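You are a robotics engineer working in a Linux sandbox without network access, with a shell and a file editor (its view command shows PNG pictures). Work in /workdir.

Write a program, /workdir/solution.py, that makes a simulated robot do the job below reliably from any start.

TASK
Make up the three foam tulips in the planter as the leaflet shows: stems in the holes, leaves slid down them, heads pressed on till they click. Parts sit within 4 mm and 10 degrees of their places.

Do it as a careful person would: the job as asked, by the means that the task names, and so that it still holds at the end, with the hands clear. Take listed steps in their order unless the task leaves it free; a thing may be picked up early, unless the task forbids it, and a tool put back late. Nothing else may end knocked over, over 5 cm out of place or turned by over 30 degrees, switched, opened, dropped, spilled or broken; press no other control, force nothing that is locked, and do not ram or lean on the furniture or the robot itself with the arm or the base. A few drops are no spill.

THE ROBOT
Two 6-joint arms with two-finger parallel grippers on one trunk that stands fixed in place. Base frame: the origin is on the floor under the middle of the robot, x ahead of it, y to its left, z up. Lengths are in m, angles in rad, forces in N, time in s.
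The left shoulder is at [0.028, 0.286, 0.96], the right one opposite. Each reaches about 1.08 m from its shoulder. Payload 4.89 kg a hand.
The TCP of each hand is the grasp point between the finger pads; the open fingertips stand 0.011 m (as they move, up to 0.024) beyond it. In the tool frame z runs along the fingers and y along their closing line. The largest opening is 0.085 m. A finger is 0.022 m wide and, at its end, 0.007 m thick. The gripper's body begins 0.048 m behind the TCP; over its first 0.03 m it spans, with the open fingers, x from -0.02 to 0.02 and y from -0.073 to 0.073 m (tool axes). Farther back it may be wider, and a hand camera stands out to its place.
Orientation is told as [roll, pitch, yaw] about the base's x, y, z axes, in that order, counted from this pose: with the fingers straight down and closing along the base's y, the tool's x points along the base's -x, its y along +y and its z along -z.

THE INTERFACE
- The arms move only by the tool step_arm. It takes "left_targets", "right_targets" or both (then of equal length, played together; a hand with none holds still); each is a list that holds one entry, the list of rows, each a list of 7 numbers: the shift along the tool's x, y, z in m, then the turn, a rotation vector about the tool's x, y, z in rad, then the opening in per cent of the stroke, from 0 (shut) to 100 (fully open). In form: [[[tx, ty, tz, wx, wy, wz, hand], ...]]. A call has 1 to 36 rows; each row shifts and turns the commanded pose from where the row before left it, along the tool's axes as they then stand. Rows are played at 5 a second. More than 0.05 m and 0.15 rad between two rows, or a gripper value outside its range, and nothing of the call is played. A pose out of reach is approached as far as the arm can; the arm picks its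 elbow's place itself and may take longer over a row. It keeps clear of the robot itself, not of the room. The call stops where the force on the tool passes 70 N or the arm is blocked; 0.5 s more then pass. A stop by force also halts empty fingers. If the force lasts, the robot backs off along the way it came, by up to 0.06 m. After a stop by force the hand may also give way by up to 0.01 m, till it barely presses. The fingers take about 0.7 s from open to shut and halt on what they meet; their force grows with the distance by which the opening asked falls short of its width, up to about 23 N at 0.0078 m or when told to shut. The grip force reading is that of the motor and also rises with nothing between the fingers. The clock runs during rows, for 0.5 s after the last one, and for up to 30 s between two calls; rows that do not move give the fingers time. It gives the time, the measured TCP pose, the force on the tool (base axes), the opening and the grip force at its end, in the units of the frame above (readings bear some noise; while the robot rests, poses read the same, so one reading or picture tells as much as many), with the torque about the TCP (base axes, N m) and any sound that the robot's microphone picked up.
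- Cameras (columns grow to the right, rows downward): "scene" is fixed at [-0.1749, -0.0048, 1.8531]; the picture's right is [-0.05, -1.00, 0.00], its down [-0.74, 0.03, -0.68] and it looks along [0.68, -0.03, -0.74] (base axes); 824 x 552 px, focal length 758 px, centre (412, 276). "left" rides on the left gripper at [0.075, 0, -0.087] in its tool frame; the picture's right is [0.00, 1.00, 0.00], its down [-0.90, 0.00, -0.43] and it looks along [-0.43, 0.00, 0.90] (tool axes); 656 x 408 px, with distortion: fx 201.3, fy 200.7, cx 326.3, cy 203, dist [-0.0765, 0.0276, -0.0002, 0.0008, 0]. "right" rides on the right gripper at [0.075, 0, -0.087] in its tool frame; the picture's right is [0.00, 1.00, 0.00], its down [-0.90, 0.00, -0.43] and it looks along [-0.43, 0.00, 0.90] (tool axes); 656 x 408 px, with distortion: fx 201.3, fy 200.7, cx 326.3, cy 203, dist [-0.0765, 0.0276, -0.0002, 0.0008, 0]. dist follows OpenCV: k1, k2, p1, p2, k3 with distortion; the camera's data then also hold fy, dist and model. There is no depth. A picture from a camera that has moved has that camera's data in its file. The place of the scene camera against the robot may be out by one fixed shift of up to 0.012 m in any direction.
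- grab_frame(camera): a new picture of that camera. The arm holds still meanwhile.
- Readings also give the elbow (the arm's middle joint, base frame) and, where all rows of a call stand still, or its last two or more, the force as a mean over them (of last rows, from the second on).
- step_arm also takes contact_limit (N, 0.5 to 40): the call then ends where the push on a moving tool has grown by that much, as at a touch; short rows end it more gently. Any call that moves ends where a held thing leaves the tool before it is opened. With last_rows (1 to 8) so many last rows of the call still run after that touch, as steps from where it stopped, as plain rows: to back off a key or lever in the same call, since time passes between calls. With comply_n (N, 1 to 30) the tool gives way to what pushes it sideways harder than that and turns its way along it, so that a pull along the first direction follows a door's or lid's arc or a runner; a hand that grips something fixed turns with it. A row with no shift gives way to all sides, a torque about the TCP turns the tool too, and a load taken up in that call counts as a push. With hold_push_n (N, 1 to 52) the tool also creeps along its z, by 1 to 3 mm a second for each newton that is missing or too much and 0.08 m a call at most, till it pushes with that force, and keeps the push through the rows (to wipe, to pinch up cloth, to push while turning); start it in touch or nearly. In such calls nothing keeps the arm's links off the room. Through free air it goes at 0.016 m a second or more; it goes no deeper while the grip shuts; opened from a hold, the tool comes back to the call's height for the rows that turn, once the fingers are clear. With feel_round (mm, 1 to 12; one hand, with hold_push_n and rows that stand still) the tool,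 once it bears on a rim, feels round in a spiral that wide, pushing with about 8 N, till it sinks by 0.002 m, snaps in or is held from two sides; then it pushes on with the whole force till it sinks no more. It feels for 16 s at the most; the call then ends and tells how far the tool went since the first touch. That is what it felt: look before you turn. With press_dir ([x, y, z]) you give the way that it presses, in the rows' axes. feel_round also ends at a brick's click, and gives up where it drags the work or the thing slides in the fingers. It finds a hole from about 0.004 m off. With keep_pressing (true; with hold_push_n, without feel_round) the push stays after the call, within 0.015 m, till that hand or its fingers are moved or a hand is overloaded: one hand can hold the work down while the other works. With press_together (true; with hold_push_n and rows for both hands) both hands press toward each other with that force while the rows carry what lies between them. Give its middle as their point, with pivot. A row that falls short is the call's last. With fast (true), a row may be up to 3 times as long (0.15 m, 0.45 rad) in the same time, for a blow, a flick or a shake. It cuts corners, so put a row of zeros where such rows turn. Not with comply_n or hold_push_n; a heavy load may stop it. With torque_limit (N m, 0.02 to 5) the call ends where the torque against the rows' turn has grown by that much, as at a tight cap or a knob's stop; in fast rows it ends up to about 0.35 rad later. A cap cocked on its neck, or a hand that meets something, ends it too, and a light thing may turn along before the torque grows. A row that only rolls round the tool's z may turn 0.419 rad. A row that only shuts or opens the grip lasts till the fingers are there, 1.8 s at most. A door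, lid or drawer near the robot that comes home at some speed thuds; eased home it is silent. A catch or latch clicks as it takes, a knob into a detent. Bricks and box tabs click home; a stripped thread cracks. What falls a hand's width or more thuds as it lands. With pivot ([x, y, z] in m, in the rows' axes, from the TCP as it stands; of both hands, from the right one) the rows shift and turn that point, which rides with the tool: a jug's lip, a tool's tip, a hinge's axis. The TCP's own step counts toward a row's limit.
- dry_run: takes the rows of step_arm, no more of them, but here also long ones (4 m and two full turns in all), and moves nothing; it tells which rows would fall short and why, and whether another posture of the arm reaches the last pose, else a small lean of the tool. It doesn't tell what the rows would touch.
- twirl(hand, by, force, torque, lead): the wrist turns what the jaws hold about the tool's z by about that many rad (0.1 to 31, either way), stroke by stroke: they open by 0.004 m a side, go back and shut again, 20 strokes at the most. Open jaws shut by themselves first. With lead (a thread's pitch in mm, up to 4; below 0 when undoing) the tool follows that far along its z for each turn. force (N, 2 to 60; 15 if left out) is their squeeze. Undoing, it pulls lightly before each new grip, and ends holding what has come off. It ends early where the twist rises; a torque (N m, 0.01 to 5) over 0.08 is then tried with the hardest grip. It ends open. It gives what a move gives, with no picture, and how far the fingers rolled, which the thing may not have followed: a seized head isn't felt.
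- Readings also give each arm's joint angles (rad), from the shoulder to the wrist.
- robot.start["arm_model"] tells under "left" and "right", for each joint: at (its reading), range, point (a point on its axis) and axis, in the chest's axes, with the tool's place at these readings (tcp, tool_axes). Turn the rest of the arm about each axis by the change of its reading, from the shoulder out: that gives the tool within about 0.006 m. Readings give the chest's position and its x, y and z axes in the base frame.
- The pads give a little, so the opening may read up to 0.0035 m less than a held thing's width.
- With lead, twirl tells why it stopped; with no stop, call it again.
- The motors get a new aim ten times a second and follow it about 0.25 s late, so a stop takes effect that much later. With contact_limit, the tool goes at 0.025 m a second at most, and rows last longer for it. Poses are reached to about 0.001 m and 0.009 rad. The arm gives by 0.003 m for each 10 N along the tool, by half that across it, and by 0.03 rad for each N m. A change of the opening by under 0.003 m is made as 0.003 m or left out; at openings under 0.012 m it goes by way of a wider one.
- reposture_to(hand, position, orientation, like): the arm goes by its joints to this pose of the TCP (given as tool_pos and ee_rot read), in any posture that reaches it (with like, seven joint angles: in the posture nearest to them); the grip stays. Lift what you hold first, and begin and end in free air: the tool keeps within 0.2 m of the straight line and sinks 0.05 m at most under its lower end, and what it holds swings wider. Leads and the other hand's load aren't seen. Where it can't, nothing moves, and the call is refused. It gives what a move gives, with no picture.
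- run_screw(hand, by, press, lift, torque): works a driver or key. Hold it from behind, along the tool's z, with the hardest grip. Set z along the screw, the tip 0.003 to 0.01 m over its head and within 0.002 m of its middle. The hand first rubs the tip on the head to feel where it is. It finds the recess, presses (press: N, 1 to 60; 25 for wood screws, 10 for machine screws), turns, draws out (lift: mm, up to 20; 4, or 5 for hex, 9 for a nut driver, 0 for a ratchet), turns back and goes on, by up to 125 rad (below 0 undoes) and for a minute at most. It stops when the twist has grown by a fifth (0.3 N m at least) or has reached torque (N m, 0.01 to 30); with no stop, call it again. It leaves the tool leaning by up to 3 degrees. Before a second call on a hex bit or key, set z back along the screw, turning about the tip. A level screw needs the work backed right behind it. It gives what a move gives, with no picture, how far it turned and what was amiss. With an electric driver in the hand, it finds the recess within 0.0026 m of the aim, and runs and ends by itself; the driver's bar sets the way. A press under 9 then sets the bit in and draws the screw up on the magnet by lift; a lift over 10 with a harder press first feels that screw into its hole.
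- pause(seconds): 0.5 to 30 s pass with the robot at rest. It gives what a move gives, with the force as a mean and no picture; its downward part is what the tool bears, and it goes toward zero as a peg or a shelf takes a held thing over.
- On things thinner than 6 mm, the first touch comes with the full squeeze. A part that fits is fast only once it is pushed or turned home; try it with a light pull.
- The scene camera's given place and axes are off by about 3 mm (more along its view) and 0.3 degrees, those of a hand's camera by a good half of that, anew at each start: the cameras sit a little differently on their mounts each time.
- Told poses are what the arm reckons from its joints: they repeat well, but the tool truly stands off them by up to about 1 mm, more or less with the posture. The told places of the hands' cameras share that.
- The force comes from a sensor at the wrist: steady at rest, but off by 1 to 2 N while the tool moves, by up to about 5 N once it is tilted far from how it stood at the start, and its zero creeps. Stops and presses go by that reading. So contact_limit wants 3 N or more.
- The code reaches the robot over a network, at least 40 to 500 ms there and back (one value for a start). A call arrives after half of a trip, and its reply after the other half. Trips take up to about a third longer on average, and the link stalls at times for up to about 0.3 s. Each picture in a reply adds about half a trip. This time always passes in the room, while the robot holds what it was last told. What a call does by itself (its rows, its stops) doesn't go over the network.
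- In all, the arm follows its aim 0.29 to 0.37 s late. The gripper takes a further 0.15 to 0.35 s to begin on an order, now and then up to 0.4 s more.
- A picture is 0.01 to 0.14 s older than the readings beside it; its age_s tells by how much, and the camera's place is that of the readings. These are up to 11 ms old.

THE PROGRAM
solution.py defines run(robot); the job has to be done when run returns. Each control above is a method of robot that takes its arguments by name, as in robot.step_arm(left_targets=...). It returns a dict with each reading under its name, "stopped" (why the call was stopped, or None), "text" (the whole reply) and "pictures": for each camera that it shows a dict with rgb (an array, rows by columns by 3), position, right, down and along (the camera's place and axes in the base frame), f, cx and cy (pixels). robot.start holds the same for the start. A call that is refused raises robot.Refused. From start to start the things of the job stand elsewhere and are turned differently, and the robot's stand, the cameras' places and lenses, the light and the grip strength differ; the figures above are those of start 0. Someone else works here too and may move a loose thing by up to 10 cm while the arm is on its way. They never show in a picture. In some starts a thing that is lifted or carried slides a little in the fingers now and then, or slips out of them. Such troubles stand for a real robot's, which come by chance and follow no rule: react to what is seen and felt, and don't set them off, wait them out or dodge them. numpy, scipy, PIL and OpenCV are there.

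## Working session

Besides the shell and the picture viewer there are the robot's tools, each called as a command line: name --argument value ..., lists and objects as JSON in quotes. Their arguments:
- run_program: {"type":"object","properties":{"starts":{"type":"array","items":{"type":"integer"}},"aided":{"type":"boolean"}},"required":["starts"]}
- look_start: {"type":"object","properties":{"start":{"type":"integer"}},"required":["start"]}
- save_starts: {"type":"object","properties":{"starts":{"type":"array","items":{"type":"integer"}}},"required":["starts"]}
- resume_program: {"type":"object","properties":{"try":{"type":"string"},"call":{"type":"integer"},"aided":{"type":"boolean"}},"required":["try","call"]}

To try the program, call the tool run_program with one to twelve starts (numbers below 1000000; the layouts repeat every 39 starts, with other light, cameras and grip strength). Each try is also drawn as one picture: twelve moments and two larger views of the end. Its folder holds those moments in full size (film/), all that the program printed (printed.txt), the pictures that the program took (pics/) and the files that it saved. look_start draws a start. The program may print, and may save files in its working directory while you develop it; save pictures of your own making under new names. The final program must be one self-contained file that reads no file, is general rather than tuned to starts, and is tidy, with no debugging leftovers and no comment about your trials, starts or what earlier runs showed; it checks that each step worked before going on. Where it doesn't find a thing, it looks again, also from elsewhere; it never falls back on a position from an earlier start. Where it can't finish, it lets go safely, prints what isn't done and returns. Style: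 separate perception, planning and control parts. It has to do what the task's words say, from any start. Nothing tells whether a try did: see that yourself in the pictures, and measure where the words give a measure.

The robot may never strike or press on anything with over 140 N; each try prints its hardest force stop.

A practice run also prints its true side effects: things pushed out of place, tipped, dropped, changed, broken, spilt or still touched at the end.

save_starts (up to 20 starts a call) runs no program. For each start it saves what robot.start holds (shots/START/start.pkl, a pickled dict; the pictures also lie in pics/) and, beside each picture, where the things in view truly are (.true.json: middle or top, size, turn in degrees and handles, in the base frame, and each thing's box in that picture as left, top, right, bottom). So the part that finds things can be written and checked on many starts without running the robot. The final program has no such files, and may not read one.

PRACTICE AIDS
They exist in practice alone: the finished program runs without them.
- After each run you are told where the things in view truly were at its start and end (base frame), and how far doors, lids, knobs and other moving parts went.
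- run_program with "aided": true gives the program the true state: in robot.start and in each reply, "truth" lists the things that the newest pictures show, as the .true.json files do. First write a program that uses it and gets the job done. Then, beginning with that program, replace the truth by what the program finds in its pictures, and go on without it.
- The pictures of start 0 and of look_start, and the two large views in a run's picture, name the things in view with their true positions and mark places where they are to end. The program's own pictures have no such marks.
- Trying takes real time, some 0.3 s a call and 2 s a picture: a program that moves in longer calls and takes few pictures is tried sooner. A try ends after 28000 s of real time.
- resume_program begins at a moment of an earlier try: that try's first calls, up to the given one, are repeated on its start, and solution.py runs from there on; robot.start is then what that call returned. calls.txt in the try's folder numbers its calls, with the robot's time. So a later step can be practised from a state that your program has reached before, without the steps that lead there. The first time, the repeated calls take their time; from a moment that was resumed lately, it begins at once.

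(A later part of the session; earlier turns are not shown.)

run_program --starts '[161,162,163,164,165,166,167,168,169,170,171,172]'

```text
start 161: the program ran to its end; ended at 596 s after 273 calls; force stops 0; side effects: none; picture: runs/027_start161/film.png
truly, at the start (base frame, m): tulip planter middle [0.742, -0.065, 0.749], turned -44.0 degrees; tulip stem middle [0.87, -0.285, 0.796], turned -60.0 degrees; tulip stem middle [0.924, -0.253, 0.796], turned -60.0 degrees; tulip stem middle [0.977, -0.222, 0.796], turned -60.0 degrees; tulip leaf sleeve middle [0.404, 0.097, 0.757], turned 160.0 degrees; tulip leaf sleeve middle [0.501, 0.194, 0.757], turned 170.0 degrees; tulip leaf sleeve middle [0.676, -0.173, 0.757], turned -169.0 degrees; tulip head middle [0.64, -0.098, 0.75], turned -149.0 degrees; tulip head middle [0.576, 0.251, 0.75], turned 180.0 degrees; tulip head middle [0.499, -0.036, 0.75], turned -163.0 degrees; stem rack middle [0.922, -0.252, 0.736], turned -60.0 degrees; leaf board middle [0.506, 0.096, 0.733], turned -45.0 degrees; leaflet middle [0.841, 0.063, 0.853], turned -45.0 degrees; flower board middle [0.581, 0.022, 0.73], turned -45.0 degrees
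truly, at the end (base frame, m): tulip planter middle [0.742, -0.065, 0.749], turned -44.0 degrees; tulip stem middle [0.706, -0.031, 0.798], turned -40.0 degrees; tulip stem middle [0.777, -0.1, 0.798], turned -54.0 degrees; tulip stem middle [0.742, -0.066, 0.818], turned -53.0 degrees; tulip leaf sleeve middle [0.741, -0.065, 0.813], turned -158.0 degrees; tulip leaf sleeve middle [0.705, -0.031, 0.813], turned -158.0 degrees; tulip leaf sleeve middle [0.777, -0.099, 0.813], turned -162.0 degrees; tulip head middle [0.707, -0.032, 0.884], turned -137.0 degrees; tulip head middle [0.742, -0.066, 0.904], turned 121.0 degrees; tulip head middle [0.775, -0.099, 0.884], turned -174.0 degrees
The three tulips are made up.

start 162: the program ran to its end; ended at 799 s after 329 calls; force stops 0; side effects: none; picture: runs/027_start162/film.png
truly, at the start (base frame, m): tulip planter middle [0.732, -0.158, 0.749], turned -146.0 degrees; tulip stem middle [0.784, -0.279, 0.796], turned -61.0 degrees; tulip stem middle [0.838, -0.249, 0.796], turned -61.0 degrees; tulip stem middle [0.893, -0.219, 0.796], turned -61.0 degrees; tulip leaf sleeve middle [0.648, -0.118, 0.757], turned 25.0 degrees; tulip leaf sleeve middle [0.601, 0.11, 0.767], turned 4.0 degrees; tulip leaf sleeve middle [0.554, 0.212, 0.757], turned 108.0 degrees; tulip head middle [0.464, 0.181, 0.75], turned -93.0 degrees; tulip head middle [0.664, 0.012, 0.76], turned 111.0 degrees; tulip head middle [0.596, -0.029, 0.76], turned -29.0 degrees; leaf board middle [0.551, 0.079, 0.733], turned -44.0 degrees; flower board middle [0.614, -0.018, 0.73], turned -38.0 degrees; stem rack middle [0.837, -0.248, 0.736], turned -61.0 degrees
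truly, at the end (base frame, m): tulip planter middle [0.732, -0.158, 0.749], turned -146.0 degrees; tulip stem middle [0.774, -0.13, 0.798], turned -49.0 degrees; tulip stem middle [0.689, -0.186, 0.798], turned -51.0 degrees; tulip stem middle [0.731, -0.157, 0.818], turned -55.0 degrees; tulip leaf sleeve middle [0.69, -0.186, 0.813], turned -82.0 degrees; tulip leaf sleeve middle [0.773, -0.129, 0.813], turned -83.0 degrees; tulip leaf sleeve middle [0.732, -0.157, 0.813], turned 96.0 degrees; tulip head middle [0.774, -0.13, 0.884], turned -122.0 degrees; tulip head middle [0.73, -0.156, 0.904], turned 73.0 degrees; tulip head middle [0.688, -0.186, 0.884], turned -39.0 degrees
The three tulips are made up.

start 163: the program ran to its end; ended at 941 s after 368 calls; force stops 0; side effects: none; picture: runs/027_start163/film.png
truly, at the start (base frame, m): tulip planter middle [0.731, -0.062, 0.749], turned -51.0 degrees; tulip stem middle [0.802, -0.301, 0.796], turned -40.0 degrees; tulip stem middle [0.842, -0.253, 0.796], turned -40.0 degrees; tulip stem middle [0.881, -0.206, 0.796], turned -40.0 degrees; tulip leaf sleeve middle [0.429, 0.146, 0.757], turned -81.0 degrees; tulip leaf sleeve middle [0.595, -0.099, 0.757], turned 137.0 degrees; tulip leaf sleeve middle [0.549, 0.209, 0.729], turned 161.0 degrees; tulip head middle [0.74, -0.204, 0.75], turned -23.0 degrees; tulip head middle [0.547, 0.292, 0.75], turned -104.0 degrees; tulip head middle [0.67, -0.14, 0.75], turned 89.0 degrees; leaf board middle [0.515, 0.084, 0.733], turned -44.0 degrees; flower board middle [0.581, 0.022, 0.73], turned -45.0 degrees
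truly, at the end (base frame, m): tulip planter middle [0.731, -0.062, 0.749], turned -51.0 degrees; tulip stem middle [0.763, -0.101, 0.798], turned -22.0 degrees; tulip stem middle [0.699, -0.024, 0.798], turned -26.0 degrees; tulip stem middle [0.732, -0.062, 0.818], turned -25.0 degrees; tulip leaf sleeve middle [0.731, -0.062, 0.813], turned -169.0 degrees; tulip leaf sleeve middle [0.763, -0.101, 0.813], turned -168.0 degrees; tulip leaf sleeve middle [0.699, -0.023, 0.813], turned 12.0 degrees; tulip head middle [0.698, -0.025, 0.884], turned -12.0 degrees; tulip head middle [0.733, -0.062, 0.904], turned -99.0 degrees; tulip head middle [0.764, -0.101, 0.884], turned 89.0 degrees
The three tulips are made up.

start 164: the program ran to its end; ended at 770 s after 309 calls; force stops 0; side effects: none; picture: runs/027_start164/film.png
truly, at the start (base frame, m): tulip planter middle [0.677, -0.146, 0.749], turned -79.0 degrees; tulip stem middle [0.838, -0.389, 0.796], turned -25.0 degrees; tulip stem middle [0.864, -0.333, 0.796], turned -25.0 degrees; tulip stem middle [0.891, -0.276, 0.796], turned -25.0 degrees; tulip leaf sleeve middle [0.402, 0.051, 0.757], turned -30.0 degrees; tulip leaf sleeve middle [0.524, 0.211, 0.757], turned 22.0 degrees; tulip leaf sleeve middle [0.512, 0.0, 0.767], turned 132.0 degrees; tulip head middle [0.627, 0.153, 0.75], turned 69.0 degrees; tulip head middle [0.817, -0.233, 0.75], turned -72.0 degrees; tulip head middle [0.607, 0.026, 0.76], turned 118.0 degrees; leaf board middle [0.506, 0.026, 0.733], turned -45.0 degrees; stem rack middle [0.863, -0.333, 0.736], turned -25.0 degrees; flower board middle [0.581, -0.049, 0.73], turned -45.0 degrees; leaflet middle [0.843, -0.002, 0.853], turned -45.0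 degrees
truly, at the end (base frame, m): tulip planter middle [0.677, -0.146, 0.749], turned -80.0 degrees; tulip stem middle [0.676, -0.146, 0.818], turned -12.0 degrees; tulip stem middle [0.686, -0.196, 0.798], turned -15.0 degrees; tulip stem middle [0.667, -0.096, 0.798], turned -13.0 degrees; tulip leaf sleeve middle [0.677, -0.146, 0.813], turned -16.0 degrees; tulip leaf sleeve middle [0.667, -0.097, 0.813], turned -11.0 degrees; tulip leaf sleeve middle [0.686, -0.195, 0.813], turned -12.0 degrees; tulip head middle [0.666, -0.095, 0.884], turned 45.0 degrees; tulip head middle [0.675, -0.145, 0.904], turned -69.0 degrees; tulip head middle [0.686, -0.196, 0.884], turned 97.0 degrees
Setback: the stem part is no longer where it was
The three tulips are made up.

start 165: the program ran to its end; ended at 532 s after 254 calls; force stops 0; side effects: none; picture: runs/027_start165/film.png
truly, at the start (base frame, m): tulip planter middle [0.764, -0.195, 0.749], turned -29.0 degrees; tulip stem middle [0.82, -0.373, 0.796], turned -40.0 degrees; tulip stem middle [0.859, -0.325, 0.796], turned -40.0 degrees; tulip stem middle [0.899, -0.277, 0.796], turned -40.0 degrees; tulip leaf sleeve middle [0.431, 0.036, 0.757], turned 94.0 degrees; tulip leaf sleeve middle [0.527, 0.089, 0.757], turned -130.0 degrees; tulip leaf sleeve middle [0.638, 0.106, 0.757], turned -109.0 degrees; tulip head middle [0.679, -0.068, 0.76], turned 40.0 degrees; tulip head middle [0.676, -0.265, 0.75], turned -75.0 degrees; tulip head middle [0.562, -0.18, 0.75], turned 155.0 degrees; leaf board middle [0.542, -0.01, 0.733], turned -45.0 degrees; flower board middle [0.616, -0.084, 0.73], turned -45.0 degrees
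truly, at the end (base frame, m): tulip planter middle [0.764, -0.195, 0.749], turned -29.0 degrees; tulip stem middle [0.809, -0.219, 0.798], turned -33.0 degrees; tulip stem middle [0.72, -0.172, 0.798], turned -40.0 degrees; tulip stem middle [0.765, -0.196, 0.818], turned -43.0 degrees; tulip leaf sleeve middle [0.765, -0.195, 0.813], turned 32.0 degrees; tulip leaf sleeve middle [0.721, -0.171, 0.813], turned -146.0 degrees; tulip leaf sleeve middle [0.809, -0.219, 0.813], turned -148.0 degrees; tulip head middle [0.719, -0.173, 0.884], turned 27.0 degrees; tulip head middle [0.766, -0.197, 0.904], turned -65.0 degrees; tulip head middle [0.809, -0.22, 0.884], turned 149.0 degrees
The three tulips are made up.

start 166: the program ran to its end; ended at 552 s after 255 calls; force stops 0; side effects: none; picture: runs/027_start166/film.png
truly, at the start (base frame, m): tulip planter middle [0.81, -0.226, 0.749], turned 166.0 degrees; tulip stem middle [0.902, -0.393, 0.796], turned -29.0 degrees; tulip stem middle [0.932, -0.339, 0.796], turned -29.0 degrees; tulip stem middle [0.961, -0.284, 0.796], turned -29.0 degrees; tulip leaf sleeve middle [0.478, 0.11, 0.757], turned 92.0 degrees; tulip leaf sleeve middle [0.669, 0.115, 0.757], turned -162.0 degrees; tulip leaf sleeve middle [0.502, -0.032, 0.757], turned 114.0 degrees; tulip head middle [0.737, 0.191, 0.75], turned -179.0 degrees; tulip head middle [0.639, -0.098, 0.76], turned 118.0 degrees; tulip head middle [0.566, 0.157, 0.75], turned 83.0 degrees; leaf board middle [0.577, 0.025, 0.733], turned -45.0 degrees; leaflet middle [0.911, -0.008, 0.853], turned -45.0 degrees; flower board middle [0.669, -0.083, 0.73], turned -45.0 degrees; stem rack middle [0.93, -0.338, 0.736], turned -29.0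 degrees
truly, at the end (base frame, m): tulip planter middle [0.81, -0.226, 0.749], turned 166.0 degrees; tulip stem middle [0.859, -0.237, 0.798], turned -23.0 degrees; tulip stem middle [0.761, -0.214, 0.798], turned -15.0 degrees; tulip stem middle [0.809, -0.226, 0.818], turned -24.0 degrees; tulip leaf sleeve middle [0.81, -0.226, 0.813], turned 48.0 degrees; tulip leaf sleeve middle [0.762, -0.214, 0.813], turned -125.0 degrees; tulip leaf sleeve middle [0.859, -0.238, 0.813], turned 48.0 degrees; tulip head middle [0.859, -0.237, 0.884], turned 161.0 degrees; tulip head middle [0.808, -0.225, 0.904], turned 102.0 degrees; tulip head middle [0.76, -0.215, 0.884], turned 46.0 degrees
The three tulips are made up.

start 167: the program ran to its end; ended at 588 s after 263 calls; force stops 0; side effects: none; picture: runs/027_start167/film.png
truly, at the start (base frame, m): tulip planter middle [0.737, -0.218, 0.749], turned 124.0 degrees; tulip stem middle [0.844, -0.414, 0.796], turned -36.0 degrees; tulip stem middle [0.88, -0.364, 0.796], turned -36.0 degrees; tulip stem middle [0.917, -0.314, 0.796], turned -36.0 degrees; tulip leaf sleeve middle [0.651, -0.282, 0.757], turned 63.0 degrees; tulip leaf sleeve middle [0.61, -0.222, 0.757], turned 162.0 degrees; tulip leaf sleeve middle [0.544, 0.077, 0.767], turned 106.0 degrees; tulip head middle [0.352, 0.005, 0.75], turned 152.0 degrees; tulip head middle [0.476, -0.158, 0.75], turned -176.0 degrees; tulip head middle [0.708, -0.36, 0.75], turned -41.0 degrees; leaf board middle [0.509, 0.068, 0.733], turned -45.0 degrees; flower board middle [0.545, -0.084, 0.73], turned -45.0 degrees; leaflet middle [0.805, -0.043, 0.853], turned -45.0 degrees
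truly, at the end (base frame, m): tulip planter middle [0.737, -0.218, 0.749], turned 124.0 degrees; tulip stem middle [0.709, -0.177, 0.798], turned -10.0 degrees; tulip stem middle [0.766, -0.26, 0.798], turned -25.0 degrees; tulip stem middle [0.736, -0.219, 0.818], turned -36.0 degrees; tulip leaf sleeve middle [0.737, -0.218, 0.813], turned 10.0 degrees; tulip leaf sleeve middle [0.708, -0.177, 0.813], turned 9.0 degrees; tulip leaf sleeve middle [0.765, -0.259, 0.813], turned 11.0 degrees; tulip head middle [0.766, -0.26, 0.884], turned 113.0 degrees; tulip head middle [0.735, -0.219, 0.904], turned 151.0 degrees; tulip head middle [0.709, -0.176, 0.884], turned -31.0 degrees
The three tulips are made up.

start 168: the program ran to its end; ended at 699 s after 267 calls; force stops 0; side effects: none; picture: runs/027_start168/film.png
truly, at the start (base frame, m): tulip planter middle [0.745, -0.204, 0.749], turned 100.0 degrees; tulip stem middle [0.83, -0.4, 0.796], turned -46.0 degrees; tulip stem middle [0.875, -0.357, 0.796], turned -46.0 degrees; tulip stem middle [0.919, -0.313, 0.796], turned -46.0 degrees; tulip leaf sleeve middle [0.442, 0.156, 0.757], turned 59.0 degrees; tulip leaf sleeve middle [0.456, -0.029, 0.767], turned -122.0 degrees; tulip leaf sleeve middle [0.58, 0.11, 0.757], turned 143.0 degrees; tulip head middle [0.545, -0.099, 0.76], turned 178.0 degrees; tulip head middle [0.659, -0.079, 0.75], turned -89.0 degrees; tulip head middle [0.617, -0.148, 0.75], turned -117.0 degrees; leaf board middle [0.506, 0.026, 0.733], turned -45.0 degrees; flower board middle [0.587, -0.039, 0.73], turned -43.0 degrees; stem rack middle [0.873, -0.356, 0.736], turned -46.0 degrees; leaflet middle [0.841, -0.008, 0.853], turned -45.0 degrees
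truly, at the end (base frame, m): tulip planter middle [0.745, -0.204, 0.749], turned 100.0 degrees; tulip stem middle [0.736, -0.155, 0.798], turned -28.0 degrees; tulip stem middle [0.753, -0.254, 0.798], turned -37.0 degrees; tulip stem middle [0.745, -0.205, 0.818], turned -32.0 degrees; tulip leaf sleeve middle [0.745, -0.204, 0.813], turned -21.0 degrees; tulip leaf sleeve middle [0.736, -0.155, 0.813], turned 164.0 degrees; tulip leaf sleeve middle [0.753, -0.253, 0.813], turned 165.0 degrees; tulip head middle [0.753, -0.255, 0.884], turned 157.0 degrees; tulip head middle [0.745, -0.206, 0.904], turned -97.0 degrees; tulip head middle [0.734, -0.155, 0.884], turned -119.0 degrees
The three tulips are made up.

start 169: the program ran to its end; ended at 738 s after 323 calls; force stops 0; side effects: none; picture: runs/027_start169/film.png
truly, at the start (base frame, m): tulip planter middle [0.784, -0.118, 0.749], turned -43.0 degrees; tulip stem middle [0.9, -0.402, 0.796], turned -37.0 degrees; tulip stem middle [0.938, -0.353, 0.796], turned -37.0 degrees; tulip stem middle [0.975, -0.304, 0.796], turned -37.0 degrees; tulip leaf sleeve middle [0.749, -0.202, 0.757], turned -179.0 degrees; tulip leaf sleeve middle [0.433, 0.034, 0.757], turned -41.0 degrees; tulip leaf sleeve middle [0.532, 0.009, 0.767], turned -59.0 degrees; tulip head middle [0.88, -0.21, 0.75], turned 39.0 degrees; tulip head middle [0.541, 0.139, 0.75], turned -121.0 degrees; tulip head middle [0.666, 0.132, 0.75], turned -5.0 degrees; leaf board middle [0.577, 0.026, 0.733], turned -45.0 degrees; flower board middle [0.651, -0.049, 0.73], turned -45.0 degrees; leaflet middle [0.904, -0.019, 0.853], turned -46.0 degrees
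truly, at the end (base frame, m): tulip planter middle [0.784, -0.118, 0.749], turned -43.0 degrees; tulip stem middle [0.747, -0.083, 0.798], turned -16.0 degrees; tulip stem middle [0.82, -0.152, 0.798], turned -30.0 degrees; tulip stem middle [0.784, -0.118, 0.818], turned -24.0 degrees; tulip leaf sleeve middle [0.747, -0.083, 0.813], turned -156.0 degrees; tulip leaf sleeve middle [0.784, -0.117, 0.813], turned 18.0 degrees; tulip leaf sleeve middle [0.82, -0.152, 0.813], turned -158.0 degrees; tulip head middle [0.746, -0.081, 0.884], turned 43.0 degrees; tulip head middle [0.785, -0.118, 0.904], turned -144.0 degrees; tulip head middle [0.819, -0.153, 0.884], turned -29.0 degrees
The three tulips are made up.

start 170: the program did not end by itself; ended at 29 s after 12 calls; force stops 0; side effects: none; picture: runs/027_start170/film.png
truly, at the start (base frame, m): tulip planter middle [0.712, -0.104, 0.749], turned -45.0 degrees; tulip stem middle [0.792, -0.351, 0.796], turned -38.0 degrees; tulip stem middle [0.83, -0.302, 0.796], turned -38.0 degrees; tulip stem middle [0.869, -0.254, 0.796], turned -38.0 degrees; tulip leaf sleeve middle [0.362, 0.123, 0.729], turned -141.0 degrees; tulip leaf sleeve middle [0.544, 0.221, 0.757], turned 90.0 degrees; tulip leaf sleeve middle [0.436, 0.134, 0.767], turned 126.0 degrees; tulip head middle [0.591, -0.092, 0.75], turned 156.0 degrees; tulip head middle [0.747, -0.272, 0.75], turned 163.0 degrees; tulip head middle [0.677, -0.197, 0.75], turned 47.0 degrees; leaflet middle [0.805, 0.028, 0.853], turned -45.0 degrees; flower board middle [0.545, -0.013, 0.73], turned -45.0 degrees; leaf board middle [0.428, 0.083, 0.733], turned -38.0 degrees; stem rack middle [0.829, -0.302, 0.736], turned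 -38.0 degrees
truly, at the end (base frame, m): tulip planter middle [0.712, -0.104, 0.749], turned -45.0 degrees; tulip stem middle [0.792, -0.351, 0.796], turned -38.0 degrees; tulip stem middle [0.83, -0.302, 0.796], turned -38.0 degrees; tulip stem middle [0.869, -0.254, 0.796], turned -38.0 degrees; tulip leaf sleeve middle [0.362, 0.123, 0.729], turned -141.0 degrees; tulip leaf sleeve middle [0.544, 0.221, 0.757], turned 90.0 degrees; tulip leaf sleeve middle [0.436, 0.134, 0.767], turned 126.0 degrees; tulip head middle [0.591, -0.092, 0.75], turned 156.0 degrees; tulip head middle [0.747, -0.272, 0.75], turned 163.0 degrees; tulip head middle [0.677, -0.197, 0.75], turned 47.0 degrees; leaf board middle [0.428, 0.083, 0.733], turned -38.0 degrees; flower board middle [0.545, -0.013, 0.73], turned -45.0 degrees

start 171: the program ran to its end; ended at 862 s after 369 calls; force stops 0; side effects: none; picture: runs/027_start171/film.png
truly, at the start (base frame, m): tulip planter middle [0.658, -0.115, 0.749], turned -30.0 degrees; tulip stem middle [0.815, -0.311, 0.796], turned -58.0 degrees; tulip stem middle [0.867, -0.278, 0.796], turned -58.0 degrees; tulip stem middle [0.92, -0.245, 0.796], turned -58.0 degrees; tulip leaf sleeve middle [0.429, 0.023, 0.757], turned 158.0 degrees; tulip leaf sleeve middle [0.552, 0.278, 0.757], turned 176.0 degrees; tulip leaf sleeve middle [0.498, 0.191, 0.757], turned 41.0 degrees; tulip head middle [0.541, -0.03, 0.76], turned -27.0 degrees; tulip head middle [0.819, -0.147, 0.75], turned -12.0 degrees; tulip head middle [0.772, -0.192, 0.75], turned -84.0 degrees; leaf board middle [0.506, 0.096, 0.733], turned -45.0 degrees; flower board middle [0.576, 0.033, 0.73], turned -43.0 degrees; leaflet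 middle [0.864, 0.035, 0.853], turned -44.0 degrees
truly, at the end (base frame, m): tulip planter middle [0.658, -0.115, 0.749], turned -30.0 degrees; tulip stem middle [0.616, -0.09, 0.798], turned -43.0 degrees; tulip stem middle [0.701, -0.14, 0.798], turned -41.0 degrees; tulip stem middle [0.66, -0.115, 0.818], turned -46.0 degrees; tulip leaf sleeve middle [0.702, -0.14, 0.813], turned -148.0 degrees; tulip leaf sleeve middle [0.659, -0.115, 0.813], turned 37.0 degrees; tulip leaf sleeve middle [0.615, -0.089, 0.813], turned 32.0 degrees; tulip head middle [0.616, -0.09, 0.884], turned -40.0 degrees; tulip head middle [0.661, -0.116, 0.904], turned -38.0 degrees; tulip head middle [0.699, -0.14, 0.884], turned -78.0 degrees
The three tulips are made up.

start 172: the program ran to its end; ended at 590 s after 265 calls; force stops 0; side effects: none; picture: runs/027_start172/film.png
truly, at the start (base frame, m): tulip planter middle [0.795, -0.264, 0.749], turned 115.0 degrees; tulip stem middle [0.855, -0.415, 0.796], turned -62.0 degrees; tulip stem middle [0.91, -0.386, 0.796], turned -62.0 degrees; tulip stem middle [0.965, -0.358, 0.796], turned -62.0 degrees; tulip leaf sleeve middle [0.499, -0.095, 0.757], turned 5.0 degrees; tulip leaf sleeve middle [0.561, -0.017, 0.767], turned 163.0 degrees; tulip leaf sleeve middle [0.642, 0.094, 0.757], turned 63.0 degrees; tulip head middle [0.473, 0.069, 0.75], turned -57.0 degrees; tulip head middle [0.644, -0.111, 0.76], turned 24.0 degrees; tulip head middle [0.41, 0.051, 0.75], turned 141.0 degrees; flower board middle [0.659, -0.127, 0.73], turned -43.0 degrees; leaf board middle [0.576, -0.043, 0.733], turned -28.0 degrees; leaflet middle [0.886, -0.053, 0.853], turned -46.0 degrees; stem rack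 middle [0.908, -0.385, 0.736], turned -62.0 degrees
truly, at the end (base frame, m): tulip planter middle [0.795, -0.264, 0.749], turned 115.0 degrees; tulip stem middle [0.815, -0.309, 0.798], turned -51.0 degrees; tulip stem middle [0.774, -0.219, 0.798], turned -46.0 degrees; tulip stem middle [0.795, -0.265, 0.818], turned -57.0 degrees; tulip leaf sleeve middle [0.816, -0.31, 0.813], turned -4.0 degrees; tulip leaf sleeve middle [0.795, -0.265, 0.813], turned 177.0 degrees; tulip leaf sleeve middle [0.774, -0.219, 0.813], turned 3.0 degrees; tulip head middle [0.815, -0.308, 0.884], turned -96.0 degrees; tulip head middle [0.796, -0.266, 0.904], turned 3.0 degrees; tulip head middle [0.773, -0.219, 0.884], turned 113.0 degrees
The three tulips are made up.
```

```bash
cd /workdir; cp solution.py dev/final_027.py; cp -r src src_027
```

```text
(no output)
```

```bash
cd /workdir; ls runs | tail -15; ls -R runs/027_start170 | head -50; cat runs/027_start170/printed.txt; cat runs/027_start170/calls.txt
```

```text
025_start159
026_start152
026_start159
027_start161
027_start162
027_start163
027_start164
027_start165
027_start166
027_start167
027_start168
027_start169
027_start170
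027_start171
027_start172
runs/027_start170:
calls.txt
film
film.png
pics
printed.txt
solution.py

runs/027_start170/film:
00_0s.png
01_0s.png
02_9s.png
03_9s.png
04_16s.png
05_16s.png
06_22s.png
07_22s.png
08_29s.png
09_29s.png
10_29s.png
11_29s.png

runs/027_start170/pics:
000_left.json
000_left.png
000_right.json
000_right.png
000_scene.json
000_scene.png
006_right.json
006_right.png
008_right.json
008_right.png
011_right.json
011_right.png
013_right.json
013_right.png
016_right.json
016_right.png
1 9.3 s step_arm
2 12.0 s step_arm
3 15.8 s step_arm
4 16.1 s grab_frame
5 19.1 s step_arm
6 19.3 s grab_frame
7 22.3 s step_arm
8 22.5 s grab_frame
9 25.6 s step_arm
10 25.8 s grab_frame
11 28.8 s step_arm
12 29.0 s grab_frame
```

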